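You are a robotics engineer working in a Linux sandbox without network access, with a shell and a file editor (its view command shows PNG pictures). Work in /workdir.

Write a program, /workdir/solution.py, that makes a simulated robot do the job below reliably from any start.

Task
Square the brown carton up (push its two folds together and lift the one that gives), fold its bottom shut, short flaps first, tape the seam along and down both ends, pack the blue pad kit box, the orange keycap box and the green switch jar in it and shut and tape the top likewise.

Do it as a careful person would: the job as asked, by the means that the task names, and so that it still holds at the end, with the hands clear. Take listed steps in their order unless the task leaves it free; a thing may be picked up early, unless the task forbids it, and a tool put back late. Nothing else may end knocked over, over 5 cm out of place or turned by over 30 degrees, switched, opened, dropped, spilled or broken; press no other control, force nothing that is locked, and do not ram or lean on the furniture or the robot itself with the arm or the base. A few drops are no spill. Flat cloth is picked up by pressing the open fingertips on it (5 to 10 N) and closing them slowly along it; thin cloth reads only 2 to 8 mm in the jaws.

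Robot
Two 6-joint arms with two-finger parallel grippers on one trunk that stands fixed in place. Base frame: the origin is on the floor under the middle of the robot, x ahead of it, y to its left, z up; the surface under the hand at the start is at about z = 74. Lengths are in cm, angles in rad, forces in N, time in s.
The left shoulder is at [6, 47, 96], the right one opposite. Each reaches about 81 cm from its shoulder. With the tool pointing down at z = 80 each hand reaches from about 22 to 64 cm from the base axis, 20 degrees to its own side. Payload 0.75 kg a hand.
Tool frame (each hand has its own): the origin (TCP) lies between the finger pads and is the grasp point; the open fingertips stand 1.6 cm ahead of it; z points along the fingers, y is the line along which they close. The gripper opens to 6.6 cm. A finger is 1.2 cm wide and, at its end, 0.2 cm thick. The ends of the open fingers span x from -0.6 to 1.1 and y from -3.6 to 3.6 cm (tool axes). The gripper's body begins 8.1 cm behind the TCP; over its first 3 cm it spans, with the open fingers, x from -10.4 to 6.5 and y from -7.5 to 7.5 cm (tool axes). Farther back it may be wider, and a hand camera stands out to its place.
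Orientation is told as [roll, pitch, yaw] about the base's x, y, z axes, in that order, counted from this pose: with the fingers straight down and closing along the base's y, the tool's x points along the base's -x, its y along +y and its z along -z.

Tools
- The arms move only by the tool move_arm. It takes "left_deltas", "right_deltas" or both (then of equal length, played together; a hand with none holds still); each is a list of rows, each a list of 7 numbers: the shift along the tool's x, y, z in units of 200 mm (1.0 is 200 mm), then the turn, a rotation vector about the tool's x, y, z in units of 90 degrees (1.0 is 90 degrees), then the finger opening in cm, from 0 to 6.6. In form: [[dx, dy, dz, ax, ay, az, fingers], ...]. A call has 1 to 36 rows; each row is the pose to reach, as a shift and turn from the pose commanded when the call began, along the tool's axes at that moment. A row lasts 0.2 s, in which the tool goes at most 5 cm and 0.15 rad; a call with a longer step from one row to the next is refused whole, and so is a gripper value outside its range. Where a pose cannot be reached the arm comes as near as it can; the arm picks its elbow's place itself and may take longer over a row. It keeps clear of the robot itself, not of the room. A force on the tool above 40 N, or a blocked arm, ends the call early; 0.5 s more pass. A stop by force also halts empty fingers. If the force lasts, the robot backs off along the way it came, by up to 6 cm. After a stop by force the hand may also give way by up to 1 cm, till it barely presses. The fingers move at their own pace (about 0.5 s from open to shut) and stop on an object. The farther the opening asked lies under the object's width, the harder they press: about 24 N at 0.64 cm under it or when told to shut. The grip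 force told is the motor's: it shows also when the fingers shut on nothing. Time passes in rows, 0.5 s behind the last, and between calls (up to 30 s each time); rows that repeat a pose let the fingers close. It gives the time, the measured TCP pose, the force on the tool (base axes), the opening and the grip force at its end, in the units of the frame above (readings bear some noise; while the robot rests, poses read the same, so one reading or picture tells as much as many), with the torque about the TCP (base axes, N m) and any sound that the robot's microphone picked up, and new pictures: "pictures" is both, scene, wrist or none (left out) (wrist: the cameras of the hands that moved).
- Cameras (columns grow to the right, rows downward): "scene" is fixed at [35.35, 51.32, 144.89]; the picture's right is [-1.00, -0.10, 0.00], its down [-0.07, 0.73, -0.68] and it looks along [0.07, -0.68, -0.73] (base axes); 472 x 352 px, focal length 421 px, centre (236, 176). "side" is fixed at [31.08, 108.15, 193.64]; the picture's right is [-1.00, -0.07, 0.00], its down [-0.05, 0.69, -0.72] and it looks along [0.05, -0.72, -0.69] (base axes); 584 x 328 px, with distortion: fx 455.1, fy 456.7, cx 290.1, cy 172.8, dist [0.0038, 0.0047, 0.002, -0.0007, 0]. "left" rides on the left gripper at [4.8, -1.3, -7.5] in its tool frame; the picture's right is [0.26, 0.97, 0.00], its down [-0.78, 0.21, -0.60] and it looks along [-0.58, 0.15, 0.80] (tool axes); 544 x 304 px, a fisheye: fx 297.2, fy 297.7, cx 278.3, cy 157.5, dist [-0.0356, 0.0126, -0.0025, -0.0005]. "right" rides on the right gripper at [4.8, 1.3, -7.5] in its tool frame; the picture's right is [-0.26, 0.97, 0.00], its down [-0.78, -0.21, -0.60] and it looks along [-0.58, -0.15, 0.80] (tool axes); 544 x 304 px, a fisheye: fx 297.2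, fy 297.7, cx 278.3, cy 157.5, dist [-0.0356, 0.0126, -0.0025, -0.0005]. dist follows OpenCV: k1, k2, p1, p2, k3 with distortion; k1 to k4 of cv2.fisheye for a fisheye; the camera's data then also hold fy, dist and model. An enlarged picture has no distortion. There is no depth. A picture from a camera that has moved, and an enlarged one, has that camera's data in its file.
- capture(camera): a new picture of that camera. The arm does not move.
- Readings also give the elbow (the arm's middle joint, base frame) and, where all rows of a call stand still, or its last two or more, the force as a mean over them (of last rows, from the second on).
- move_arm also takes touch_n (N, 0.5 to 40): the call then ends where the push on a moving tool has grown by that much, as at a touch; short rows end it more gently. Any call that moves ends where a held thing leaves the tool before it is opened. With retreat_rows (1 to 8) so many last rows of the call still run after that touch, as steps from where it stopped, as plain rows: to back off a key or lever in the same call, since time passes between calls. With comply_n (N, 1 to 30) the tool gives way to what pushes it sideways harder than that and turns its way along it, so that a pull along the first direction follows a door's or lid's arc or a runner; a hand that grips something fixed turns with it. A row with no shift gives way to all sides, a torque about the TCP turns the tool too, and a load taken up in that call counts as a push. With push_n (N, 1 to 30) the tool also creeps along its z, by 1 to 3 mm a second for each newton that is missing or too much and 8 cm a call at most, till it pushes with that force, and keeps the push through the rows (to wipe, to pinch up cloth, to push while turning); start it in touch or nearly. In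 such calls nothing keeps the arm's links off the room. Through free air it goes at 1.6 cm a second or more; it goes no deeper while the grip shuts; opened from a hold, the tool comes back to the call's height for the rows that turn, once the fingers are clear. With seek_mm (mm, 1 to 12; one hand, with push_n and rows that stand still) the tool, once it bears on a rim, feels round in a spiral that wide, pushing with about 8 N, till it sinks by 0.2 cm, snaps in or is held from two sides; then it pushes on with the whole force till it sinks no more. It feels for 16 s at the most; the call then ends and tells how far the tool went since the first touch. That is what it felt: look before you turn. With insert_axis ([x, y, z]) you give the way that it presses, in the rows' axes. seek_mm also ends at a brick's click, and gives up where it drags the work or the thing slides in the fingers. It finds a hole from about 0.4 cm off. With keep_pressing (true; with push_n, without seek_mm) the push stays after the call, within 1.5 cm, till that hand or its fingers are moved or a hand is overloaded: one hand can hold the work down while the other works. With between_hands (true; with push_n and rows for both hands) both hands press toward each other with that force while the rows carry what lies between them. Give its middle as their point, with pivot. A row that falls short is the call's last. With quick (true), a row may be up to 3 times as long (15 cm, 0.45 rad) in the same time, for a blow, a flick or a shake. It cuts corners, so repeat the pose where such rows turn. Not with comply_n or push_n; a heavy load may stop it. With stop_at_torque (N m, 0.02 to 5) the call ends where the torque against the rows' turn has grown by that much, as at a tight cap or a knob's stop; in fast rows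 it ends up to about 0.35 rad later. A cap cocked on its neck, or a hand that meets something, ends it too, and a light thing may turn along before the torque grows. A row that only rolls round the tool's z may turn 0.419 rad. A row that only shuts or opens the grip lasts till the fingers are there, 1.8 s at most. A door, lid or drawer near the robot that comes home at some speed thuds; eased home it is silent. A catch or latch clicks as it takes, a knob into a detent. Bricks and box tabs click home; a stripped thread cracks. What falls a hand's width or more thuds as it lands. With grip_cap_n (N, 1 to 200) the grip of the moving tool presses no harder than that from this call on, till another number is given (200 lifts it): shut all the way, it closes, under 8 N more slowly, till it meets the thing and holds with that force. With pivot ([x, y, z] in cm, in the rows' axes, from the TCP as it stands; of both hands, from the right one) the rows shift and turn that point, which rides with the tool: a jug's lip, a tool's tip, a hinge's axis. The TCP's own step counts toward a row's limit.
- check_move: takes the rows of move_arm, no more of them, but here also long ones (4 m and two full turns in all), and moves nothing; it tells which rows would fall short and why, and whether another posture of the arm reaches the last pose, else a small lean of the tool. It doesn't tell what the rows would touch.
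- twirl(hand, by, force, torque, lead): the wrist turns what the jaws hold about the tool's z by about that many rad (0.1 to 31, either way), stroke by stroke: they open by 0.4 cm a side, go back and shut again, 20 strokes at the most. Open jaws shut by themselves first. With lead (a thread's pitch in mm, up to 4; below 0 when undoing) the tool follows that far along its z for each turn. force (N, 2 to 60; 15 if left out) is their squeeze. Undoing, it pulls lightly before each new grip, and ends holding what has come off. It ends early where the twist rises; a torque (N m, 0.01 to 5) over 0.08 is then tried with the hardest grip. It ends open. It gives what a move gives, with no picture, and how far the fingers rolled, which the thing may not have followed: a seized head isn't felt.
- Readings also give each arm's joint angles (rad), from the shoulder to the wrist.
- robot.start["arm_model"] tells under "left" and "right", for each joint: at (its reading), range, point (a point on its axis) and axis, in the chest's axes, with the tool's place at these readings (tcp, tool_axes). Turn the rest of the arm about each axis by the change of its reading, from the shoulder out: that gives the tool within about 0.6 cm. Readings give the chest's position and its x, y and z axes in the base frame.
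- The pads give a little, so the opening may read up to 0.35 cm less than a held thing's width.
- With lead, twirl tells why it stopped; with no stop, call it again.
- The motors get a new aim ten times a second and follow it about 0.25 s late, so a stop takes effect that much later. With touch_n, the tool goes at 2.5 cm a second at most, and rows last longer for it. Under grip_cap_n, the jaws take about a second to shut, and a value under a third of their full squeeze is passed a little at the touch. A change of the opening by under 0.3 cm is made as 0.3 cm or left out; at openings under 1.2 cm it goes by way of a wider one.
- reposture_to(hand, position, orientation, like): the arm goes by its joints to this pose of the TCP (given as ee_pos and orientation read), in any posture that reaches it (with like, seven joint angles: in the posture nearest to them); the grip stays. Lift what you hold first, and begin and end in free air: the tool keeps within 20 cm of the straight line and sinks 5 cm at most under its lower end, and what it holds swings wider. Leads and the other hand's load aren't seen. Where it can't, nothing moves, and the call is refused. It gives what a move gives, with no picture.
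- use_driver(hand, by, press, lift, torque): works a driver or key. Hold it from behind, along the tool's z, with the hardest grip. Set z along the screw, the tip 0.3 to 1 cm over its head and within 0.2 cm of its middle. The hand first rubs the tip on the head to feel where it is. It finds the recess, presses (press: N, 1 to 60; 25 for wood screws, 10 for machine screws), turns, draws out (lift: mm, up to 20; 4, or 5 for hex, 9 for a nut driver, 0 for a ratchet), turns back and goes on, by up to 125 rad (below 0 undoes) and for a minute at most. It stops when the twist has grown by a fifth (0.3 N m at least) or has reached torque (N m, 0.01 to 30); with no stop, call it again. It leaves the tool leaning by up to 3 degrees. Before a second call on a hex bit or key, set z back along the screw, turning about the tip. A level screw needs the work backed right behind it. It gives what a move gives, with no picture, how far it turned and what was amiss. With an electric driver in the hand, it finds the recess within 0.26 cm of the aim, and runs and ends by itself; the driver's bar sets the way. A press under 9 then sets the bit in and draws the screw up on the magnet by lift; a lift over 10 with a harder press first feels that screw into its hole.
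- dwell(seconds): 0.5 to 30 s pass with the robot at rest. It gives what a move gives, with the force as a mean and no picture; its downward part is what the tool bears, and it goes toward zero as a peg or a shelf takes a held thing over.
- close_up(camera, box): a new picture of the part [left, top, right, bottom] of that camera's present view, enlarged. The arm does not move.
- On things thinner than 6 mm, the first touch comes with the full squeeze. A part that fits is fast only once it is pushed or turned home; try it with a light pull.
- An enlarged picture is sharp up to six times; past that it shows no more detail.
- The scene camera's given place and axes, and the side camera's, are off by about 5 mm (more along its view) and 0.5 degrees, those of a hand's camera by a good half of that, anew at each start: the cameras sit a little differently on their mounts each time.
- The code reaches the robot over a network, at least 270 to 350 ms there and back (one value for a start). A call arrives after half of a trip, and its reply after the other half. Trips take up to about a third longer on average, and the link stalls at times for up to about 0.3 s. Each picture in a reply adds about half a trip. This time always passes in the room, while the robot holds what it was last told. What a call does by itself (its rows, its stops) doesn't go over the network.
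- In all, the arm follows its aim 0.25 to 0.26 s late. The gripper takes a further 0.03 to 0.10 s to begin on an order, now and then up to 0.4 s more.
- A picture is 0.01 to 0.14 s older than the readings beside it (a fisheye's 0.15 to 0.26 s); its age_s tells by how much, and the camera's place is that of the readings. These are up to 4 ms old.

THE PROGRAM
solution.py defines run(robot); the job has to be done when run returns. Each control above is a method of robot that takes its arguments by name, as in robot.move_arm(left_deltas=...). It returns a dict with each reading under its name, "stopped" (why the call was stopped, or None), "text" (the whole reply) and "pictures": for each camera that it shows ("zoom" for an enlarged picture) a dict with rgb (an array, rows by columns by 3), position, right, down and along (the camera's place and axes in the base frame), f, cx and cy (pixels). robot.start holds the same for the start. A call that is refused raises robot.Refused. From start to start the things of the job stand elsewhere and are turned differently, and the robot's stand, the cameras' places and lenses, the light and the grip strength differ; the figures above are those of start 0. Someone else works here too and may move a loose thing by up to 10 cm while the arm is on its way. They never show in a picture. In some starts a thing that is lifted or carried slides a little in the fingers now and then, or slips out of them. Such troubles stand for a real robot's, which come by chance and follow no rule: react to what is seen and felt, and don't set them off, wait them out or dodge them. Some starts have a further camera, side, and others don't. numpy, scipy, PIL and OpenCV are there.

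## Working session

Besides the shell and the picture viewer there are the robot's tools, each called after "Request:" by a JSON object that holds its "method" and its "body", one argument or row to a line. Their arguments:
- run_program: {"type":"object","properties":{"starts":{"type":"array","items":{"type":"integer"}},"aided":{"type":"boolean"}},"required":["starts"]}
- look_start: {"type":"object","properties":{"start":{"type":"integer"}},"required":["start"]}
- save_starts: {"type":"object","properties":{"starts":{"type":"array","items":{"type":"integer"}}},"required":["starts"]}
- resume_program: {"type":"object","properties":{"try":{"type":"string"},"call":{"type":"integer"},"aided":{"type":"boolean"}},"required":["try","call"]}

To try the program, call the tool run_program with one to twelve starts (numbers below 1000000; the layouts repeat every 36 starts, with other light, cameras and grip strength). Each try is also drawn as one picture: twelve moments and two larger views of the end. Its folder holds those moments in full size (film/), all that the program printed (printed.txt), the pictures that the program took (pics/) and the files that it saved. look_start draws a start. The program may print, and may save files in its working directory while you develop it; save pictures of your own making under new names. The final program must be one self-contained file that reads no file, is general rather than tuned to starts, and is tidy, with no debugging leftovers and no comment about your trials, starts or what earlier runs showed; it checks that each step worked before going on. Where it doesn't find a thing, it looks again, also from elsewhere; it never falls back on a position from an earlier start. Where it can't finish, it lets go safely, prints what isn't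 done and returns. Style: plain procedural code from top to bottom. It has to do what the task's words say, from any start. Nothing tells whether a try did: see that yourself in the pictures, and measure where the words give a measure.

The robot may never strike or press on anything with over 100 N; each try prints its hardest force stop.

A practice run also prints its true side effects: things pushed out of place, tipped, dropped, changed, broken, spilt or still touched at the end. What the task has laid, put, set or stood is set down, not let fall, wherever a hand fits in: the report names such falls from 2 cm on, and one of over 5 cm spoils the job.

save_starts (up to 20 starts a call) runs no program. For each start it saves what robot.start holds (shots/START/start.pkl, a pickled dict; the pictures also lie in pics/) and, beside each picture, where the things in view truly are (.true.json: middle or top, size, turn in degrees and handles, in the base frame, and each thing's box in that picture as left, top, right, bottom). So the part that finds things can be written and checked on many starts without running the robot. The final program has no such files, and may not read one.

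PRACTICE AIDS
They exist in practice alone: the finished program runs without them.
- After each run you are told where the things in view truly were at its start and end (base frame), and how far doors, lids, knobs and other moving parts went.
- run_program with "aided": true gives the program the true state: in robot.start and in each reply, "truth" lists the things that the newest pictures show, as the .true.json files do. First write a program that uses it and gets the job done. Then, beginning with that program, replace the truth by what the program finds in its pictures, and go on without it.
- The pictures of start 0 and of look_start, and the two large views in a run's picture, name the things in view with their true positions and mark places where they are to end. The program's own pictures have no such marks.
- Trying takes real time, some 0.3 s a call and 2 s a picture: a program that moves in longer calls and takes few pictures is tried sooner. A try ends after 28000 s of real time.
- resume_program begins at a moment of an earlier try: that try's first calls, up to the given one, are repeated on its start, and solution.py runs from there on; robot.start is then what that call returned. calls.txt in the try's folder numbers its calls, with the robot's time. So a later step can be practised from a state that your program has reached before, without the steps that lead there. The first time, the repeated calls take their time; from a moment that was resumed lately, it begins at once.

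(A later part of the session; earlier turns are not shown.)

View /workdir/runs/086_start183/film/08_482s.png

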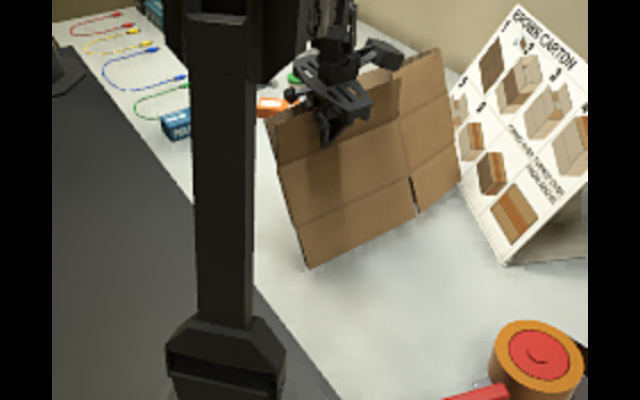

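```bash
cd /workdir && cat src/devhead.py; ls runs/086_start183/state; cat build.py
```

```text
import os, glob, pickle
from PIL import Image
np.set_printoptions(precision=1, suppress=True, linewidth=200)
DEV = {'n': 0, 'log': None, 'cam': {}, 'warn': set()}
def log(*a):
    if DEV['log'] is None: DEV['log'] = open('log.txt', 'w')
    print(*a, file=DEV['log'], flush=True)
def save(pic, name):
    DEV['n'] += 1
    Image.fromarray(pic['rgb']).save(f"s{DEV['n']:02d}_{str(name).replace(' ','_')}.png")
def zoom(name, p, half=25, cam='side'):
    rb = S['robot']
    if not S.get('side', 1): cam = 'scene'
    if cam not in DEV['cam']: DEV['cam'][cam] = rb.capture(camera=cam)['pictures'][cam]
    c = DEV['cam'][cam]; d = np.asarray(p, float) - c['position']; z = d @ c['along']
    u = np.array([c['cx'] + c['f'] * (d @ c['right']) / z, c['cy'] + c['f'] * (d @ c['down']) / z]); H, W = c['rgb'].shape[:2]
    h = min(half * c['f'] / z, H / 2); w = h * W / H
    u[0] = np.clip(u[0], w, W - w); u[1] = np.clip(u[1], h, H - h)
    save(rb.close_up(camera=cam, box=[int(u[0] - w), int(u[1] - h), int(u[0] + w), int(u[1] + h)])['pictures']['zoom'], name)
def shot(name, cam):
    r = S['robot'].capture(camera=cam); save(r['pictures'][cam], name); return r
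def st(name='', hands=HANDS):
    r = S['reply']
    for h in hands:
        p, R = pose(h)
        log(f"  {name} {h[0]} p={p} err={p - S['aim'][h][0]} F={np.round(r[h + '_ft_force'])} o={r[h + '_opening']} g={r[h + '_grasp_force']}")
class Spy:
    def __init__(s, rb): s.rb = rb; s.start = rb.start; s.Refused = rb.Refused; s.n = 0
    def __getattr__(s, name):
        f = getattr(s.rb, name)
        def g(**k):
            s.n += 1
            r = f(**k)
            for l in (r.get('text') or '').split('\n'):
                if 'out of reach' in l or 'heard' in l or 'left the' in l: log('  TEXT', s.n, l[:160])
            if r.get('stopped'): log('  STOPPED', s.n, r['stopped'][:110])
            return r
        return g
def mark(name):
    os.makedirs('state', exist_ok=True)
    pickle.dump({k: v for k, v in S.items() if k != 'robot'} | {'reply': {a: b for a, b in S['reply'].items() if a != 'pictures'}}, open(f"state/{S['robot'].n}.pkl", 'wb'))
    log(f"== {name} call {S['robot'].n} t={S['reply']['clock']:.0f}")
def start(robot, run=None, call=0):
    rb = Spy(robot)
    if run is None: begin(rb); S['side'] = 'side' in rb.start['pictures']; S['T'] = {}
    else:
        S.update(pickle.load(open(glob.glob(f'/workdir/runs/{run}*/state/{call}.pkl')[0], 'rb'))); S['robot'] = rb; rb.n = call
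    S.setdefault('rips', 0)
    S['aided'] = 'truth' in rb.start
    return rb
HULL = np.array([(x, y, z) for x in (-6, -11.3) for y in (-2.2, 2.2) for z in (-9.5, -13.8)] + [(x, y, z) for x in (-2, 2) for y in (-7.5, 7.5) for z in (-8.1, -11.3)]
    + [(6.3, y, z) for y in (-2, 2) for z in (-7.3, -9.4)] + [(0, 0, 1.6)] + [(x, y, z) for x in (-2.3, 2.3) for y in (-2.3, 2.3) for z in (-15, -22)])
def platform(h, p, r):
    P = p + HULL @ r.T
    return np.maximum(P[:, 0] - 19.9, P[:, 2] - 84).min()
_lead = lead
def lead(h, p, r):
    q, d = joints(h, p, r), stretch(h, p, r)
    bad = [i for i in range(6) if q[i] < LOW[i] + .05 or q[i] > HIGH[i] - .05] + (['far'] if d > 59.3 else [])
    bad += ['body'] if platform(h, p, r) < -1.5 else []
    key = (h, tuple(bad), S['robot'].n)
    if bad and key not in DEV['warn']: DEV['warn'].add(key); log('  LIMIT', S['robot'].n, h, bad, p, np.round(q, 2).tolist(), round(d, 1))
    return _lead(h, p, r)

def resume(robot):
    """Finds the saved state that belongs to this moment; gives the robot and the mark's name."""
    n = os.getcwd().split('start')[-1]
    for d in sorted(glob.glob(f'/workdir/runs/*_start{n}'), reverse=True):
        if d == os.getcwd() or not os.path.exists(d + '/log.txt'): continue
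        for l in open(d + '/log.txt'):
            if l.startswith('== ') and abs(float(l.split('t=')[1]) - robot.start['clock']) < 7:
                w = l.split(); rb = start(robot, d.split('/')[-1], int(w[3])); log('resumed', d[-12:], l.strip()); return rb, w[1]
125.pkl
133.pkl
157.pkl
178.pkl
201.pkl
240.pkl
291.pkl
301.pkl
import sys
parts=sys.argv[1:] or ['a_motion','b_vision','b_find','devhead','b_truth','c_job','d_main']
open('/workdir/solution.py','w').write(''.join(open(f'/workdir/src/{p}.py').read() for p in parts))
```

```bash
cd /workdir; wc -l src/*.py; cat final.py; cat src/a_motion.py
```

```text
   299 src/a_motion.py
   334 src/b_find.py
   154 src/b_truth.py
   246 src/b_vision.py
  1084 src/c_job.py
    44 src/d_main.py
    72 src/devhead.py
    21 src/t_probe.py
    24 src/t_x.py
  2278 total
import re
src=''.join(open(f'/workdir/src/{p}.py').read() for p in ('a_motion','b_vision','b_find','c_job','d_main'))
out=''.join(l.replace('#final ','') for l in src.splitlines(True) if not l.rstrip().endswith('#dev'))
open('/workdir/solution.py','w').write(out); print(len(out.splitlines()),'lines')
import cv2
import numpy as np
from scipy.optimize import least_squares
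from scipy.spatial import ConvexHull
from scipy.spatial.transform import Rotation as Rot

TABLE = 74.0
OPEN = 6.6
HANDS = ('left', 'right')
SIDE = {'left': 1, 'right': -1}
UP = np.array([0.0, 0.0, 1.0])
DOWN_AXES = np.diag([-1.0, 1.0, -1.0])
LAG = np.array([0.0045, 0.007, 0.008, 0.003, 0.002, 0.002])
LOW = np.array([-3.05, -1.815, 0.035, -3.05, 0.0, -3.05])
HIGH = np.array([3.05, 1.22, 3.1, 3.05, 2.2, 3.05])
REACH = 58.5
HAND_HULL = np.array([(x, y, z) for x in (-6, -11.3) for y in (-2.2, 2.2) for z in (-9.5, -13.8)]
                     + [(x, y, z) for x in (-2, 2) for y in (-7.5, 7.5) for z in (-8.1, -11.3)]
                     + [(6.3, y, z) for y in (-2, 2) for z in (-7.3, -9.4)] + [(0, 0, 1.6)])
LENGTH, WIDTH, WALL, FLAP, BOARD, LID = 22.0, 15.0, 10.1, 7.7, 0.35, 1.0
ITEMS = {'blue pad kit box': (13.0, 5.4, 3.8), 'orange keycap box': (12.0, 4.8, 2.6), 'green switch jar': (5.0, 5.0, 4.5)}
GUN_GRIP, GUN_ROLL, GUN_ROLLER = np.array([(-5.3, -1.75, 0), (3.55, 0.9, 0), (14.1, -5.0, 0)])
S = {}


class Failed(Exception):
    """A step that could not be done."""


def need(ok, what):
    if not ok:
        raise Failed(what)


# ---------------------------------------------------------------- geometry

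def vec(*a):
    return np.array(a, float)


def unit(v):
    v = np.asarray(v, float)
    return v / np.linalg.norm(v)


def at(p, z):
    return vec(p[0], p[1], z)


def sin(deg):
    return np.sin(np.radians(deg))


def cos(deg):
    return np.cos(np.radians(deg))


def tan(deg):
    return np.tan(np.radians(deg))


def way(deg):
    return vec(cos(deg), sin(deg), 0)


def heading(v):
    return np.degrees(np.arctan2(v[1], v[0]))


def wrap(deg, period=360):
    return (deg + period / 2) % period - period / 2


def turn(axis, deg):
    return Rot.from_rotvec(unit(axis) * np.radians(deg)).as_matrix()


def axes(z, x):
    z = unit(z)
    y = unit(np.cross(z, x))
    return np.column_stack([np.cross(y, z), y, z])


def tip(p, r, g=None, y=0.0):
    """The way point that puts the fingers' end, y across from their middle, at p."""
    return p - r @ vec(0.4, y, 1.6), r, g


def blend(a, b, t):
    return a[0] + t * (b[0] - a[0]), a[1] @ Rot.from_rotvec(t * Rot.from_matrix(a[1].T @ b[1]).as_rotvec()).as_matrix()


def gap(a, b):
    return np.linalg.norm(a[0] - b[0]), Rot.from_matrix(a[1].T @ b[1]).magnitude()


# ---------------------------------------------------------------- arms

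def shoulder(hand):
    return vec(6, 47 * SIDE[hand], 96)


def forward(hand, q):
    """The tool's pose at these angles of waist, shoulder, elbow, forearm, wrist and tool."""
    base = Rot.from_euler('Z', -SIDE[hand] * q[0])
    fore = base * Rot.from_euler('Y', q[1] + q[2] - np.pi / 2)
    m = (fore * Rot.from_euler('XYX', [-SIDE[hand] * q[3], q[4], -SIDE[hand] * q[5]])).as_matrix()
    upper = (base * Rot.from_euler('Y', q[1] + 0.196)).apply(vec(0, 0, 30.58))
    return shoulder(hand) + upper + fore.apply(vec(30, 0, 0)) + 20 * m[:, 0], np.column_stack([-m[:, 2], m[:, 1], m[:, 0]])


def stretch(hand, p, r):
    return np.linalg.norm(p - 20 * r[:, 2] - shoulder(hand))


def joints(hand, p, r):
    w = p - 20 * r[:, 2] - shoulder(hand)
    az = np.arctan2(w[1], w[0])
    a, b = 30.58, 30.0
    d = min(np.linalg.norm(w), a + b - 1e-3)
    lean = np.pi / 2 - np.arcsin(unit(w)[2]) - np.arccos((a * a + d * d - b * b) / (2 * a * d))
    bend = np.pi - np.arccos((a * a + b * b - d * d) / (2 * a * b))
    fore = Rot.from_euler('ZY', [az, lean + bend - np.pi / 2]).as_matrix()
    q = Rot.from_matrix(fore.T @ np.column_stack([r[:, 2], r[:, 1], -r[:, 0]])).as_euler('XYX')
    return vec(-SIDE[hand] * az, lean - 0.196, bend + 0.196, -SIDE[hand] * q[0], q[1], -SIDE[hand] * q[2])


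def reachable(hand, p, r, margin=0.1):
    q, hull = joints(hand, p, r), p + HAND_HULL @ r.T
    off_platform = np.all((hull[:, 0] > 21) | (hull[:, 2] > 85))
    return bool(stretch(hand, p, r) <= REACH and off_platform and np.all((q > LOW + margin) & (q < HIGH - margin)))


def within_reach(hand, p, r):
    """The pose, leant toward the arm's shoulder as far as it has to be."""
    axis = np.cross(UP, shoulder(hand) - p)
    return next((p, turn(axis, lean) @ r) for lean in range(0, 41, 2) if stretch(hand, p, turn(axis, lean) @ r) < REACH or lean == 40)


def pose(hand):
    return reading(S['reply'], hand)


def reading(reply, hand):
    return vec(*reply[hand + '_ee_pos']), Rot.from_euler('xyz', reply[hand + '_orientation']).as_matrix() @ DOWN_AXES


def opening(hand):
    return S['reply'][hand + '_opening']


def lead(hand, p, r):
    """The command that brings the soft arm to this pose: each joint is led by the lag of its friction."""
    q = joints(hand, p, r)
    S['sense'][hand] = np.clip(S['sense'][hand] + (q - joints(hand, *S['aim'][hand])) / 0.003, -1, 1)
    S['aim'][hand] = (p, r)
    a, b = forward(hand, q), forward(hand, q + LAG * S['sense'][hand] + S['bias'][hand])
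    S['cmd'][hand] = (p + b[0] - a[0], b[1] @ a[1].T @ r)
    return S['cmd'][hand]


def move(left=None, right=None, step=3.0, spin=0.11, **options):
    """Plays way points (position, axes, opening; None keeps a value) in step; tells why it stopped, if it did."""
    paths = {h: p if isinstance(p, list) else [p] for h, p in zip(HANDS, (left, right)) if p is not None}
    rows = {h: [] for h in paths}
    last = {h: (*S['aim'][h], S['grip'][h]) for h in paths}
    for i in range(max(map(len, paths.values()))):
        goal = {}
        for h, path in paths.items():
            point = (*path[min(i, len(path) - 1)], None)
            goal[h] = tuple(last[h][k] if point[k] is None else point[k] for k in range(3))
        gaps = np.max([gap(last[h], goal[h]) for h in paths], axis=0)
        n = int(max(1, np.ceil(gaps[0] / step - 1e-6), np.ceil(gaps[1] / spin - 1e-6)))
        for h in paths:
            rows[h] += [(*blend(last[h], goal[h], k / n), goal[h][2]) for k in range(1, n + 1)]
        last = goal
    for i in range(0, max(map(len, rows.values())), 36):
        deltas = {h + '_deltas': [] for h in paths}
        for h in paths:
            p0, r0 = S['cmd'][h]
            for p, r, S['grip'][h] in rows[h][i:i + 36]:
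                before, goal = S['cmd'][h], lead(h, p, r)
                p, r = S['cmd'][h] = blend(before, goal, 1 / max(1, *(gap(before, goal) / vec(4.8, 0.146))))
                row = np.r_[r0.T @ (p - p0) / 20, Rot.from_matrix(r0.T @ r).as_rotvec() / (np.pi / 2), S['grip'][h]]
                deltas[h + '_deltas'].append(row.tolist())
        reply = S['reply'] = S['robot'].move_arm(**deltas, **options)
        S['rips'] += reply['text'].count(' rip')
        if reply['stopped'] or 'out of reach' in reply['text']:
            for h in paths:
                S['aim'][h], S['sense'][h] = pose(h), np.zeros(6)
                lead(h, *pose(h))
            return reply['stopped'] or 'out of reach'
    return None


def shifted(hand, by, g=None):
    p, r = S['aim'][hand]
    return p + by, r, g


def fingers(g, hands, **options):
    move(**{h: [(None, None, g)] * 2 for h in hands}, **options)


def wait(seconds):
    while seconds > 0:
        S['reply'] = S['robot'].dwell(seconds=float(np.clip(seconds, 0.5, 30)))
        seconds -= 30


def swing(hand, p, r, g=None):
    """A path through free air on which the joints turn evenly."""
    a, b = joints(hand, *S['aim'][hand]), joints(hand, p, r)
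    return [(*forward(hand, a + t * (b - a)), g) for t in np.linspace(0, 1, 7)[1:]]


def travel(**goals):
    """Goes through free air, and goes on where only the arm's reach has held it back."""
    for _ in range(3):
        stopped = move(**{h: swing(h, *goal) for h, goal in goals.items()}, step=3.8)
        if stopped != 'out of reach' or all(gap(pose(h), goal)[0] < 2 for h, goal in goals.items()):
            break
    return stopped


def reposture(hand, p, r):
    """Goes by the joints; afterwards the commanded pose is known exactly."""
    S['aim'][hand], S['sense'][hand] = (p, r), np.zeros(6)
    p, r = lead(hand, p, r)
    try:
        S['reply'] = S['robot'].reposture_to(hand=hand, position=p.tolist(), like=np.insert(joints(hand, p, r), 2, 0).tolist(),
                                             orientation=Rot.from_matrix(r @ DOWN_AXES).as_euler('xyz').tolist())
    except S['robot'].Refused:
        S['aim'][hand] = pose(hand)
        lead(hand, *pose(hand))


def settle(hands=HANDS):
    """In free air: trims each arm's sag until it rests where it is aimed."""
    for _ in range(3):
        off = [h for h in hands if gap(pose(h), S['aim'][h])[0] > 0.15]
        if not off:
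            return
        for h in off:
            miss = np.clip(joints(h, *S['aim'][h]) - joints(h, *pose(h)), -0.015, 0.015) * vec(1, 1, 1, 0, 1, 0)
            back = miss * S['sense'][h] < 0
            S['bias'][h] = np.clip(S['bias'][h] + np.where(back, 0.5, 0.9) * miss, -0.04, 0.04)
            S['sense'][h] = np.where(back & (abs(miss) > 0.002), np.sign(miss), S['sense'][h])
        move(**{h: (None, None) for h in off})


def held_up(hand):
    """How far the hand is kept above its aim."""
    return pose(hand)[0][2] - S['aim'][hand][0][2]


def bear_down(hands, press, most=3.5):
    """Lowers the hands in small steps until they no longer follow and are kept up by press; tells whether they are."""
    lag = dict.fromkeys(hands, 0.5)
    for _ in range(int(most / 0.25)):
        before = {h: pose(h)[0][2] for h in hands if held_up(h) - lag[h] < press}
        if not before or move(**{h: shifted(h, -0.25 * UP) for h in before}):
            return True
        lag.update({h: held_up(h) for h in before if before[h] - pose(h)[0][2] > 0.13})
    return False


def go_clear(**goals):
    """Lifts the hands above everything on the table and takes them, open, to these poses."""
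    low = {h: within_reach(h, at(S['aim'][h][0], 104), S['aim'][h][1]) for h in goals if S['aim'][h][0][2] < 103}
    if low:
        move(**low)
    travel(**{h: (*goal, OPEN) for h, goal in goals.items()})
    for h in goals:
        reposture(h, *goals[h])


def rest(*hands):
    go_clear(**{h: (vec(27, 30 * SIDE[h] - 3, 108), axes(-UP, way(150 * SIDE[h]))) for h in hands})


def look_pose(hand, eye, target):
    """The pose that has the hand's camera at eye, with the target between its open fingers."""
    place, lens = S['mount'][hand]
    r = axes(target - eye, -UP) @ axes(lens[:, 2] - 0.14 * lens[:, 1], vec(1, 0, 0)).T
    return eye - r @ place, r


def begin(robot):
    S.update(robot=robot, reply=robot.start, cmd={}, aim={}, grip={}, sense={}, mount={}, white={}, items={}, flaws=[], rips=0)
    S['bias'] = dict.fromkeys(HANDS, vec(0, -0.002, -0.006, 0, 0, 0))
    S['error'] = dict.fromkeys(HANDS + ('scene',), np.zeros(6))
    S['doubt'] = dict.fromkeys(HANDS, vec(2.5, 2.5, 2.5, 0.4, 0.4, 0.4)) | {'scene': np.full(6, 0.3)}
    for h in HANDS:
        (p, r), picture = pose(h), robot.start['pictures'][h]
        S['mount'][h] = (r.T @ (picture['position'] - p), r.T @ np.column_stack([picture[k] for k in ('right', 'down', 'along')]))
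    for h in HANDS:
        S['grip'][h] = float(np.clip(opening(h), 0, OPEN))
        reposture(h, pose(h)[0], DOWN_AXES)
```

```bash
cd /workdir; sed -n 1,520p src/c_job.py
```

```text
# ---------------------------------------------------------------- looking round

PACK_PITCH = 16
PACK_LEANS = [(PACK_PITCH, 0)]
ANY_LEANS = [(pitch, tilt) for tilt in (0, 8, -8, 14, -14) for pitch in (0, 10, -10, 20, -20, 30, -30, 40, -40)]
GUN_STOP = 36.0
FLIP_ROLL = {'left': 10, 'right': 35}
UPRIGHT, SPREAD, CREASED, SHUT = np.array([(0, 0, 0, 0), (0, 0, -30, -30), (90, 90, 50, 50), (90, 90, 90, 90)])


def work_place(end):
    """Where the carton stands while that end is shut: its middle, its seam's direction and the height of its top."""
    x = max(35, min(S['edge'] + 7.5, 36), S['edge'] + 5.5)
    if end == 'bottom':
        return vec(x, -6 + 0.5 * (x - 35), TABLE), way(-14 - 1.7 * (x - 35)), TABLE + FLAP + WALL + BOARD
    return vec(x, -2.5, TABLE), way(-14 - 0.8 * (x - 35)), TABLE + WALL + 2 * BOARD + 0.1


def look_at(c, height):
    """Both hands' cameras look down at a place from either side."""
    eyes = {h: vec(np.clip(c[0] - 20, 14, 24), SIDE[h] * max(SIDE[h] * c[1] + 19, 8), TABLE + 39.5 + 0.8 * height) for h in HANDS}
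    go_clear(**{h: look_pose(h, eyes[h], at(c, TABLE + height)) for h in HANDS})
    return look('left', 'right', 'scene')


def find_tube(c, u=None):
    """The lying carton: its front wall's middle, its direction and the angle at its left fold; and the views of it."""
    for shift in vec((0, -5, 0), (5, -9, 0), (-3, 2, 0)):
        views = look_at(c + shift, 3)
        yaws, search = (range(-130, -49, 8), 22) if u is None else (heading(u) + np.arange(-16, 17, 8), 8)
        x, share, errors = see_tube(views, c, yaws, search)
        told_tube(x, share)  #dev
        if share > 0.5:
            learn(views, errors)
            break
        u = None
    need(share > 0.3, 'the lying carton is not found')
    return at(x, TABLE), way(x[2]), x[3], views


def find_standing(c, f, top, *states):
    """The standing carton, its flaps being about as in one of these states: its place, direction and flap angles; and the views of it."""
    for shift, search, spins in ((0, 6, [0]), (3, 12, [0]), (-3, 16, [0, 45, 90, -45])):
        views = look_at(c + shift * f, top - TABLE - 5)
        fits = [see_standing(views, c, turn(UP, spin) @ f, flaps, 0 if top > TABLE + WALL + FLAP else 90, search) for flaps in states for spin in spins]
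        x, share, errors = best_fit(views, standing, BROWN, fits)
        told_standing(x, share)  #dev
        if share > 0.45:
            learn(views, errors)
            S['carton'] = x
            return at(x, TABLE), way(x[2]), x[4:8], list(map(corrected, views, errors))
    raise Failed('the carton does not stand as it should')


def find_item(name, views=()):
    """Looks for a thing in these views, then where it last lay, then all over the table."""
    seen = next(filter(None, (spot_item(view, name) for view in views)), None)
    last = [S['items'][name][0]] if name in S['items'] else []
    for p in last + [vec(x, y, TABLE) for x, y in ((38, 18), (54, 16), (42, 34), (54, 0), (32, 6))]:
        if not seen:
            go_clear(left=look_pose('left', vec(np.clip(p[0] - 16, 18, 36), max(p[1], 10) + 8, TABLE + 36), p))
            seen = spot_item(*look('left'), name)
    need(seen, f'the {name} is not found')
    told_item(name, seen)  #dev
    S['items'][name] = seen


def find_gun(views=()):
    """Looks for the tape gun in these views, then where it last lay, then all over the table's right side, turning to whatever is red."""
    seen = next(filter(None, map(spot_gun, views)), None)
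    last = [S['lies'][0]] if 'lies' in S else []
    for p in last + [vec(x, y, TABLE) for x, y in ((44, -52), (28, -52), (28, -36), (44, -34), (58, -44), (50, -66), (30, -22))]:
        for _ in range(0 if seen else 3):
            go_clear(right=look_pose('right', vec(np.clip(p[0] - 16, 20, 38), p[1] + 3, TABLE + 36), p))
            view, = look('right')
            seen, before = spot_gun(view) or seen, p
            p = seen[0] if seen else np.mean(red_patches(view) or [p], 0)
            if np.linalg.norm(p - before) < 4:
                break
    need(seen, 'the tape gun is not found')
    told_gun(seen)  #dev
    S['lies'] = seen
    return seen


def survey():
    """Finds the carton, the things to pack, the tape gun and the free part of the table."""
    c, u, angle, views = find_tube(vec(41, -9, TABLE))
    views = views[:2]
    for eyes in ({'left': ((21, 27, 120), (42, 10)), 'right': ((24, -40, 118), (46, -46))},
                 {'left': ((24, 36, 120), (44, 28)), 'right': ((22, -18, 118), (33, -18))}):
        go_clear(**{h: look_pose(h, vec(*eye), at(target, TABLE)) for h, (eye, target) in eyes.items()})
        views += look(*HANDS)
    for name in ITEMS:
        find_item(name, views[2::2])
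    S['home'] = find_gun(views[3:4])[:2]
    bare = bare_table(views)
    S['edge'] = table_edge(bare)
    log('edge', S['edge'], EDGES[int(os.getcwd().split('start')[-1]) % 36])  #dev
    S['free'] = bare | (clearance([item_outline(*item) for item in S['items'].values()] + [outline(c, u, -11, 26, -13, 13)]) < 3.5)
    S['free'][:int(2 * S['edge'])] = 0
    return c, u


# ---------------------------------------------------------------- the three things to pack

def hover(tcp, r, height):
    """Above a grasp, and so far back that the hand's camera keeps the thing in view."""
    return tcp + height / r[2, 2] * r[:, 2] + 0.35 * (height - 3.4) * unit(at(r[:, 0], 0)), r


def off_carton(tcp, r):
    """Whether the hand, coming down to this pose, passes the spread flaps of the carton that is being packed."""
    place, f, _ = work_place('top')
    hull = tcp + HAND_HULL @ r.T - place
    return np.all((hull @ np.cross(UP, f) > 14) | (abs(hull @ f) > 14.5))


def item_grasps(p, along, size, leans):
    """The poses of the left hand that take the thing across its width, the most natural first."""
    length, width, height = size
    natural = heading(shoulder('left') - p)
    ways = [heading(along), heading(along) + 180] if length > width else natural + np.arange(0, 360, 30)
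    for pitch, tilt in leans:
        for az in sorted(ways, key=lambda a: abs(wrap(a - natural))):
            r = turn(way(az), tilt) @ axes(-UP - tan(pitch) * way(az), way(az))
            depth, ahead = (2.3, 1.3) if length > width else (1.8, 0.2)
            tcp = tip(at(p, TABLE + max(height - depth, 0.7)) - ahead * pitch / PACK_PITCH * way(az), r)[0]
            if reachable('left', tcp, r) and reachable('left', tcp + 8 * UP, r):
                yield tcp, r


def packable(p, along, size):
    return any(off_carton(*grasp) for grasp in item_grasps(p, along, size, PACK_LEANS))


def holding(name):
    return -0.7 < opening('left') - S['items'][name][2][1] < 0.4


def take_item(name, leans):
    """Looks again and again on the way down, grips the thing and lifts it; gives the grasp, or None if it has to be tried anew."""
    p, along, size = S['items'][name]
    grasps = sorted(item_grasps(p, along, size, leans), key=lambda grasp: 'carton' in S and not off_carton(*grasp))
    if not grasps:
        return None
    tcp, r = grasps[0]
    go_clear(left=within_reach('left', at(hover(tcp, r, 8)[0], 99), r))
    for height, slack in ((8, 3), (3.4, 1.3)):
        move(left=within_reach('left', *hover(tcp, r, height)))
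        settle(['left'])
        seen = see_item(*look('left'), name, [p], [heading(along)], [size], 3)
        told_item(name, seen)  #dev
        if not seen or np.linalg.norm(seen[0] - p) > slack:
            move(left=within_reach('left', *hover(tcp, r, 10)))
            return None
        m = turn(UP, wrap(heading(seen[1]) - heading(along), 180) * (size[0] > size[1]))
        tcp, r, p, along = seen[0] + m @ (tcp - p), m @ r, seen[0], m @ along
        S['items'][name] = (p, along, size)
    if not move(left=[hover(tcp, r, 3.2), (tcp, r)], step=1.2) and held_up('left') < 1:
        fingers(0, ['left'], grip_cap_n=12)
        move(left=(tcp + 1.5 * UP, r), step=1)
    st('took ' + name[:4], ['left'])  #dev
    if holding(name):
        return tcp, r
    move(left=(tcp + 0.3 * UP, r) if opening('left') < 6 else (None, None))
    fingers(OPEN, ['left'], grip_cap_n=200)
    return None


def outline(c, u, a0, a1, b0, b1):
    n = np.cross(UP, u)
    return np.array([(c + a * u + b * n)[:2] for a, b in ((a0, b0), (a1, b0), (a1, b1), (a0, b1))])


def item_outline(p, along, size, more=0.0):
    a, b = size[0] / 2, size[1] / 2 + more
    return outline(p, along, -a, a, -b, b)


def clearance(shapes, free=1):
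    """A map, two cells to the cm, of the distance from these outlines (below zero inside them) and from what is not free."""
    free = np.ones((200, 300), np.uint8) * free
    for shape in shapes:
        cv2.fillConvexPoly(free, cv2.convexHull(np.round((shape + (0, 75))[:, ::-1] * 2).astype(np.int32)), 0)
    return (cv2.distanceTransform(free, cv2.DIST_L2, 5) - cv2.distanceTransform(1 - free, cv2.DIST_L2, 5)) / 2


def least(field, shape):
    t = np.linspace(0, 1, 8)[:, None, None]
    cells = np.round((shape * t + np.roll(shape, 1, 0) * (1 - t) + (0, 75)).reshape(-1, 2) * 2).astype(int)
    return field[np.clip(cells[:, 0], 0, 199), np.clip(cells[:, 1], 0, 299)].min()


def work_room(c, u, goal):
    """The outlines that the carton and the hands will sweep."""
    right = way(-90)
    zones = [np.vstack([outline(c, u, -11.5, 26.5, -13, 13), outline(goal, right, -11.5, 26.5, -13, 13)]),
             outline(goal, right, -17, 26, -13.5, 13.5), outline(goal, right, -26.5, 0, -6.5, 0.5)]
    for place, f, _ in map(work_place, ('bottom', 'top')):
        zones += [outline(place, f, -15, 19, -10, 10), outline(place, f, -3.5, 3.5, 0, 23)]
    return zones + [outline(place, f, -17, 17, 0, 17.5)]


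def better_spots(name, zones, carton):
    """Free spots, the best first, for a thing that lies in these zones or cannot be packed from where it is; none if it may stay."""
    needed, (p, along, size) = clearance(zones), S['items'][name]
    now = least(needed, item_outline(p, along, size)) if packable(p, along, size) else -99
    taken = clearance([item_outline(*item, 0.5) for other, item in S['items'].items() if other != name] + [carton], S['free'])
    spots = []
    for q in [vec(x, y, TABLE) for x in range(24, 60) for y in range(8, 44) if now < -0.5]:
        for direction in map(way, (0, 45, 90, 135) if size[0] > size[1] else [0]):
            room = least(taken, item_outline(q, direction, size, 1.0))
            free = least(needed, item_outline(q, direction, size)) if room > 1 else now
            if free > now + 1:
                far = max(np.linalg.norm((q - shoulder('left'))[:2]) - 53, 0)
                spots.append((min(free, 2) + 0.5 * min(room, 2.5) - 0.3 * far - 0.02 * np.linalg.norm(q - p), q, direction))
    return [spot[1:] for spot in sorted(spots, key=lambda spot: -spot[0])]


def placings(item, grasp, spots):
    """The poses within reach that set the held thing down on one of these spots, so that it can be packed from there."""
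    (p, along, size), (tcp, r) = item, grasp
    for spot, direction in spots:
        if packable(spot, direction, size):
            turns = [turn(UP, heading(direction) - heading(along) + k) for k in range(0, 360, 180 if size[0] > size[1] else 30)]
            for end, m in sorted(((spot + m @ (tcp - p), m @ r) for m in turns), key=lambda e: abs(joints('left', *e)[5])):
                if reachable('left', end, m) and reachable('left', end + 6 * UP, m) and ('carton' not in S or off_carton(end, m)):
                    yield end, m


def set_aside(name, spots):
    """Carries a thing to one of these spots, or back if the way is blocked, and looks where it lies."""
    if not any(packable(*spot, S['items'][name][2]) for spot in spots):
        return log('no spot', name[:4], S['items'][name][0]) if spots else None  #dev
        #final return
    grasp = take_item(name, ANY_LEANS)
    if grasp:
        (p, along, size), (tcp, r) = S['items'][name], grasp
        goals = next(placings(S['items'][name], grasp, spots), grasp), grasp
        log('aside', name[:4], p[:2], goals[0][0][:2])  #dev
        move(left=(tcp + 6 * UP, r), step=2)
        for end, m in goals:
            if holding(name) and not (travel(left=(end + 6 * UP, m)) or move(left=(end + 2.5 * UP, m), step=2)):
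                break
        if holding(name):
            settle(['left'])
            move(left=(end - 0.2 * UP, m), step=1)
        end, m = pose('left')
        S['items'][name] = (at(end + m @ r.T @ (p - tcp), TABLE), way(heading(m @ r.T @ along)), size)
        fingers(OPEN, ['left'], grip_cap_n=200)
        move(left=within_reach('left', end + 10 * UP, m))
    find_item(name)


def clear_room(zones, carton):
    for name in list(ITEMS) * 4:
        set_aside(name, better_spots(name, zones, carton))


def put_in(name, grasp, c, f):
    """Lowers the thing across the carton onto its floor, the hand leaning so that it clears the walls."""
    l, (tcp, r) = np.cross(UP, f), grasp
    width = S['items'][name][2][1]
    end = {'blue pad kit box': -1, 'orange keycap box': 1}.get(name, 0)
    inside = r.T @ (S['items'][name][0] - tcp)
    m = turn(l, -17 * end) @ axes(-UP - tan(PACK_PITCH) * l, l)
    foot = at(c, TABLE + 2 * BOARD) + (end * (4 + width / 2) * f + width / 2 * sin(17) * UP if end else -2 * l - BOARD * UP)

    def carry(height, inward=3.0):
        return within_reach('left', foot + height * UP - end * inward * f - m @ inside, m)

    move(left=[(tcp + 8 * UP, r), within_reach('left', at(tcp, 98), r)])
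    if holding(name):
        travel(left=carry(20))
    if holding(name):
        move(left=carry(16), step=1.5)
        settle(['left'])
        move(left=[carry(10), carry(3), carry(1.2), carry(1.2, 0)], step=1.2)
        st('in', ['left']); DEV.get('zoom') and (told_in(c, f), zoom('in', c + 9 * UP, 16), shot('in', 'left'))  #dev
        move(left=carry(-0.2, 0), step=0.6)
        st('down', ['left']); DEV.get('zoom') and told_in(c, f)  #dev
        fingers(min(OPEN, width + 1.2), ['left'], grip_cap_n=200)
        DEV.get('zoom') and (told_in(c, f), zoom('open', c + 9 * UP, 16))  #dev
        move(left=[shifted('left', 3 * UP - 1.2 * end * f), carry(10, 2), carry(19, 2)], step=2)
    fingers(OPEN, ['left'], grip_cap_n=200)


def pack(c, f, top):
    """Packs the things one by one, each until it shows inside the carton; gives the carton's place and flap angles."""
    c, f, flaps, views = find_standing(c, f, top, SPREAD)
    for name in ITEMS:
        for _ in range(6):
            find_item(name)
            set_aside(name, better_spots(name, [outline(c, f, -17, 17, -17, 16)], outline(c, f, -12, 12, -12, 12)))
            grasp = take_item(name, PACK_LEANS)
            if grasp:
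                put_in(name, grasp, c, f)
                c, f, flaps, views = find_standing(c, f, top, SPREAD)
                told_packed(c, f)  #dev
                if shows_inside(views, c, f, name):
                    del S['items'][name]
                    break
        need(name not in S['items'], f'the {name} is not packed')
        mark('packed')  #dev
    return c, f, flaps


# ---------------------------------------------------------------- squaring the carton

def squaring_place(gun, nose):
    """Where the flat carton has to lie so that the right hand, leaning at its fold, keeps off the tape gun."""
    roll, handle = (gun + turn(UP, heading(nose)) @ p for p in (GUN_ROLL, vec(-10, -0.75, 0)))
    x = max(np.clip(roll[0] - 5.5, 37, 39), S['edge'] + 9)
    return vec(x, max(-9, roll[1] + (38 if roll[0] > 40 else 46), min(handle[1] + 42, -2)), TABLE)


def finger_on(hand, p, spot):
    """The pose that has the shut fingers' end at p, leaning as far as it takes to reach spot."""
    out = at(spot - shoulder(hand), 0)
    lean = np.clip(3 * (np.linalg.norm(out) - 50) + 0.75 * (spot[2] - TABLE), 0, 24)
    return tip(p, axes(tan(lean) * unit(out) - UP, SIDE[hand] * np.cross(out, UP)), 0)


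def drag(c, u, goal, yaw, spots, top, above, press):
    """Presses the fingertips on these spots of the carton and slides it to goal, turning it by yaw."""
    def spot(hand, t, z):
        return at(c + t * (goal - c) + turn(UP, heading(u) + t * yaw) @ spots[hand], z)

    def touch(hand, t, z):
        return finger_on(hand, spot(hand, t, z), max((spot(hand, k, top) for k in (0, 1)), key=lambda p: np.linalg.norm(p - shoulder(hand))))

    over = {h: touch(h, 0, top + above) for h in spots}
    travel(**{h: (*within_reach(h, p + vec(0, 6 * SIDE[h], 2), r), 0) for h, (p, r, _) in over.items()})
    move(**{h: within_reach(h, p, r) for h, (p, r, _) in over.items()})
    settle(spots)
    move(**{h: touch(h, 0, top + 1.6) for h in spots}, step=0.8)
    bear_down(spots, press)
    st('press', spots)  #dev
    z = {h: (S['aim'][h][0] + S['aim'][h][1] @ vec(0.4, 0, 1.6))[2] for h in spots}
    move(**{h: [touch(h, t, z[h]) for t in (0.25, 0.5, 0.75, 1)] for h in spots}, step=1)
    st('dragged', spots)  #dev
    move(**{h: shifted(h, np.clip(at(S['aim'][h][0] - pose(h)[0], 0), -1, 1)) for h in spots}, step=0.5)
    move(**{h: [(*pose(h), 0), within_reach(h, pose(h)[0] + 8 * UP, pose(h)[1])] for h in spots})


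def drag_flat(c, u, goal, angle):
    """Slides the flat carton until it lies square before the robot at goal; or, out of the left hand's reach, half way there."""
    spots, yaw = {'left': vec(-7, -8, 0), 'right': vec(20, -5, 0)}, wrap(-90 - heading(u))
    spot = c + turn(UP, heading(u)) @ spots['left']
    if not reachable('left', *finger_on('left', spot, spot)[:2], 0.03):
        spots, yaw, goal = {'right': vec(7.5, 0, 0) - 3 * turn(UP, -heading(u)) @ unit(c - goal)}, 0, c + 8 * unit(goal - c)
    drag(c, u, goal, yaw, spots, TABLE + 2 * BOARD, 6.3 + WIDTH * sin(angle), 0.35)
    return goal, turn(UP, yaw) @ u


def fold_stop(c, u, push, height, lean=32, g=0.0):
    """The left hand's pose with its fingertips at the left fold."""
    n = np.cross(UP, u)
    r = axes(tan(lean) * u - UP, -n)
    return tip(c - 3 * n + (push - LENGTH / 2) * u + (height + g * sin(lean)) * UP, r, g, np.sign(r[2, 1]) * g / 2)


def right_fold(c, u, angle, push, press):
    return c - 3 * np.cross(UP, u) + (LENGTH / 2 + (WIDTH - press) * cos(angle) - push) * u + (BOARD + (WIDTH - press) * sin(angle)) * UP


def pop_open(c, u, fork, prop):
    """Pushes the two folds together and lifts the right one. Each hand's lower finger is a foot that sets how high the other meets the fold."""
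    r = axes(-tan(29) * u - UP, -np.cross(UP, u))
    lift = dict.fromkeys(HANDS, 0.0)

    def stop(push, height, lean=32):
        return fold_stop(c, u, push, height + lift['left'], lean, prop)

    def forked(p):
        return tip(p + lift['right'] * UP, r, fork, np.sign(r[2, 1]) * (fork / 2 + 0.2))

    def edge(out, height):
        return forked(right_fold(c, u, 0, -out, 0) + (height + fork / 2 + 0.2 - BOARD) * UP)

    def lever(*steps):
        """Gives the distance that is left between the hands."""
        move(left=[stop(min(p, 1.5), -0.2, np.clip(a - 10, 32, 43)) for a, p in steps], right=[forked(right_fold(c, u, a, p, a / 200)) for a, p in steps], step=0.7)
        return gap(pose('left'), pose('right'))[0]

    travel(left=stop(-2, 7), right=edge(2, 7))
    settle()
    move(left=stop(-2, 1.6), right=edge(2, 1.6), step=0.8)
    bear_down(HANDS, 0.42)
    table = {h: pose(h)[0][2] for h in HANDS}
    lift.update(left=table['left'] - stop(0, 0)[0][2], right=table['right'] - edge(0, 0)[0][2])
    log('lift', np.round(list(lift.values()), 2).tolist(), fork, prop)  #dev
    low = dict.fromkeys(HANDS, 0.15)
    move(left=stop(-2, 0.8), right=edge(2, 0.8))
    for out in (1.9, 1.6, 1.2, 0.8, 0.3, -0.3):
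        move(left=stop(-out, low['left']), right=edge(out, low['right']), step=0.5)
        for h in HANDS:
            hover = pose(h)[0][2] - table[h]
            low[h] += 0.15 if hover < 0.03 and out > 0.5 else min(0.14 - hover, 0)
    log('hover', [round(pose(h)[0][2] - table[h], 2) for h in HANDS], 'span', round(gap(pose('left'), pose('right'))[0], 2))  #dev
    move(left=[stop(p, low['left'] - 0.1) for p in (0.7, 1.1, 1.4, 1.7)], step=0.3,
         right=[edge(-0.9, low['right']), edge(-1.3, 1.7), edge(-1.9, 1.7), edge(-2.5, 1.7)])
    given = lever((14, 2.2)) - lever((22, 1.7), (35, 1.0))
    log('given', round(given, 2)); st('35'); note('35')  #dev
    if given > 0.6:
        lever((50, 0.5), (65, 0.3), (80, 0.3), (90, 0.2), (75, 0), (60, 0), (45, -0.3), (32, -1))
    else:
        lever((22, 1.2), (8, 1.0), (3, 0))
    move(left=shifted('left', -2 * u + 2 * UP), right=shifted('right', 3 * u + UP), step=0.8)


def bend_square(c, u, angle):
    """With the left fold stopped, the right hand goes astride the raised fold and bends the walls so far past square that they stay square."""
    r = axes(-tan(35) * u - UP, -np.cross(UP, u))

    def astride(deg, push=0.0, press=0.0):
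        g, back = np.interp(deg, (55, 90), (3.2, 4.5)), 3.35 - 2.2 * max(tan(deg - 90), 0)
        return tip(right_fold(c, u, deg, push, press) - back * u + BOARD * UP, r, g, np.sign(r[2, 1]) * g / 2)

    def clear(deg, push, rise=0.6):
        p, _, g = astride(deg, push)
        return p + rise * UP, r, g

    travel(left=fold_stop(c, u, -2, 7), right=clear(angle, -4, 5))
    settle()
    move(left=fold_stop(c, u, -2, 1.6), right=clear(angle, -4, 1), step=0.8)
    bear_down(['left'], 0.42)
    lift = pose('left')[0][2] - fold_stop(c, u, 0, 0)[0][2]
    steps = np.linspace(angle, 90, 7)
    move(left=fold_stop(c, u, -0.4, lift + 0.1), right=clear(angle, -0.6, 0.8), step=0.7)
    stopped = move(left=[fold_stop(c, u, 0.3, lift - 0.15, np.clip(a - 10, 32, 43)) for a in steps], right=[clear(a, 0.3) for a in steps], step=0.7)
    st('90', ['right']); note('90')  #dev
    if stopped or not bear_down(['right'], 0.5, 2.5):
        move(right=[clear(a, -1) for a in (80, 65, 50, 35)], step=1)
        move(left=shifted('left', -2 * u + 2 * UP), right=shifted('right', 4 * u + UP), step=1)
        return
    press = astride(90)[0][2] - S['aim']['right'][0][2]
    log('press', round(press, 2))  #dev
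    move(right=astride(95, 0, press), step=0.7)
    move(left=[fold_stop(c, u, -6, 3, 43), fold_stop(c, u, -16, 18, 43)])
    for a in range(100, 137, 6):
        move(right=astride(a, 0, press - 0.4 * (a > 115)), step=0.8)
    st('136', ['right']); note('136')  #dev
    wait(4)
    for a in range(130, 89, -8):
        move(right=astride(a, 0, press - 0.8), step=0.6)
    for by in (u + 1.5 * UP, 2 * u + 3.5 * UP):
        move(right=shifted('right', by), step=0.8)


def square(c, u, goal):
    """Makes a square tube of the flat carton; gives its place, direction and angle."""
    feet = [(1.3, 0), (1.55, 0), (1.05, 0), (1.3, 0.35), (1.8, 0), (0.8, 0.35), (1.3, 0)]
    for _ in range(20):
        c, u, angle, _ = find_tube(c, u)
        mark('tube')  #dev
        if 80 < angle < 104:
            return c, u, angle
        astray = max(np.linalg.norm(c - goal), abs(heading(u) + 90) / 2.5)
        if astray > (1.6 if angle < 9 else 5.5) and angle < 50:
            c, u = drag_flat(c, u, goal, angle)
        elif angle >= 9:
            bend_square(c, u, angle)
        elif feet:
            pop_open(c, u, *feet.pop(0))
    raise Failed('the carton is not squared up')


def stand_up(c, u, angle):
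    """Takes the lying tube by its upper wall and stands it bottom up on the work place."""
    w = np.cross(UP, u)
    r = axes(w, u)
    middle = c + 7.5 * cos(angle) * u + (BOARD + 7.5 * sin(angle)) * UP
    edge = c + 15 * cos(angle) * u + (BOARD * 1.5 + 15 * sin(angle)) * UP - (WALL / 2 + FLAP) * w
    travel(right=(*within_reach('right', at(c, 101) - 5 * w + 12 * u, axes(-UP, u - w)), OPEN))

    def enter(depth, rise=0.0):
        poses = [(edge + depth * w + (rise - max(depth, 0) / 2 * tan(dip)) * UP, turn(-u, dip) @ r) for dip in range(0, 27, 2)]
        return next((p for p in poses if reachable('right', *p)), poses[-1])

    if move(right=[enter(-3.5, 6), enter(-3.5, 0.8)] + [enter(d) for d in (-1, 2, 5, 7, 8.6)], step=1.5):
        return move(right=[enter(-3.5, 0.8), enter(-3.5, 8)], step=1.5)
    fingers(0, ['right'])
    st('pinch', ['right'])  #dev
    place, f, _ = work_place('bottom')
    via, yaw = vec(37, -11, TABLE), wrap(heading(-f) - heading(u))

    def carry(p, height, pitch, spin=0.0):
        m = turn(UP, spin) @ turn(-u, pitch)
        return at(p, TABLE + height) + m @ (edge + 8.6 * w - middle), m @ r

    path = [carry(middle + t * (via - middle), h, a) for t, h, a in ((0, 9.9, 0), (0.4, 13.9, 15), (0.8, 15.9, 35), (1, 16.4, 55), (1, 16.2, 75), (1, 15.4, 90))]
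    path += [carry(via, 15.4, 90, t * yaw) for t in (0.33, 0.66, 1)] + [carry(place, 15.4, 90, yaw)]
    for _ in range(3):
        if move(right=path, step=2) and opening('right') > 0.1:
            path = [shifted('right', vec(2, 0, 1))] + path[np.argmin([gap(p, pose('right'))[1] for p in path]):]
        else:
            break
    move(right=carry(place, WALL / 2 + FLAP - 0.3, 90, yaw), step=0.7)
    fingers(3, ['right'])
    move(right=shifted('right', 13 * UP))


def shift_carton(c, f, top, goal, g):
    """Takes the open carton by its right long flap and wall and sets it down where it should stand."""
    def grip(p, f, rise):
        return at(p, top + FLAP - BOARD - 7.5 + rise) - (WIDTH + BOARD) / 2 * np.cross(UP, f), axes(-UP, -f)

    travel(right=(*within_reach('right', *grip(c, f, 12)), OPEN))
    settle(['right'])
    move(right=[within_reach('right', *grip(c, f, 8)), grip(c, f, 0)], step=1.5)
    fingers(0, ['right'])
    move(right=[grip(c, f, 1.2), grip(goal, g, 1.2), grip(goal, g, -0.2)], step=1)
    fingers(4, ['right'])
    move(right=within_reach('right', *grip(goal, g, 13)))
```

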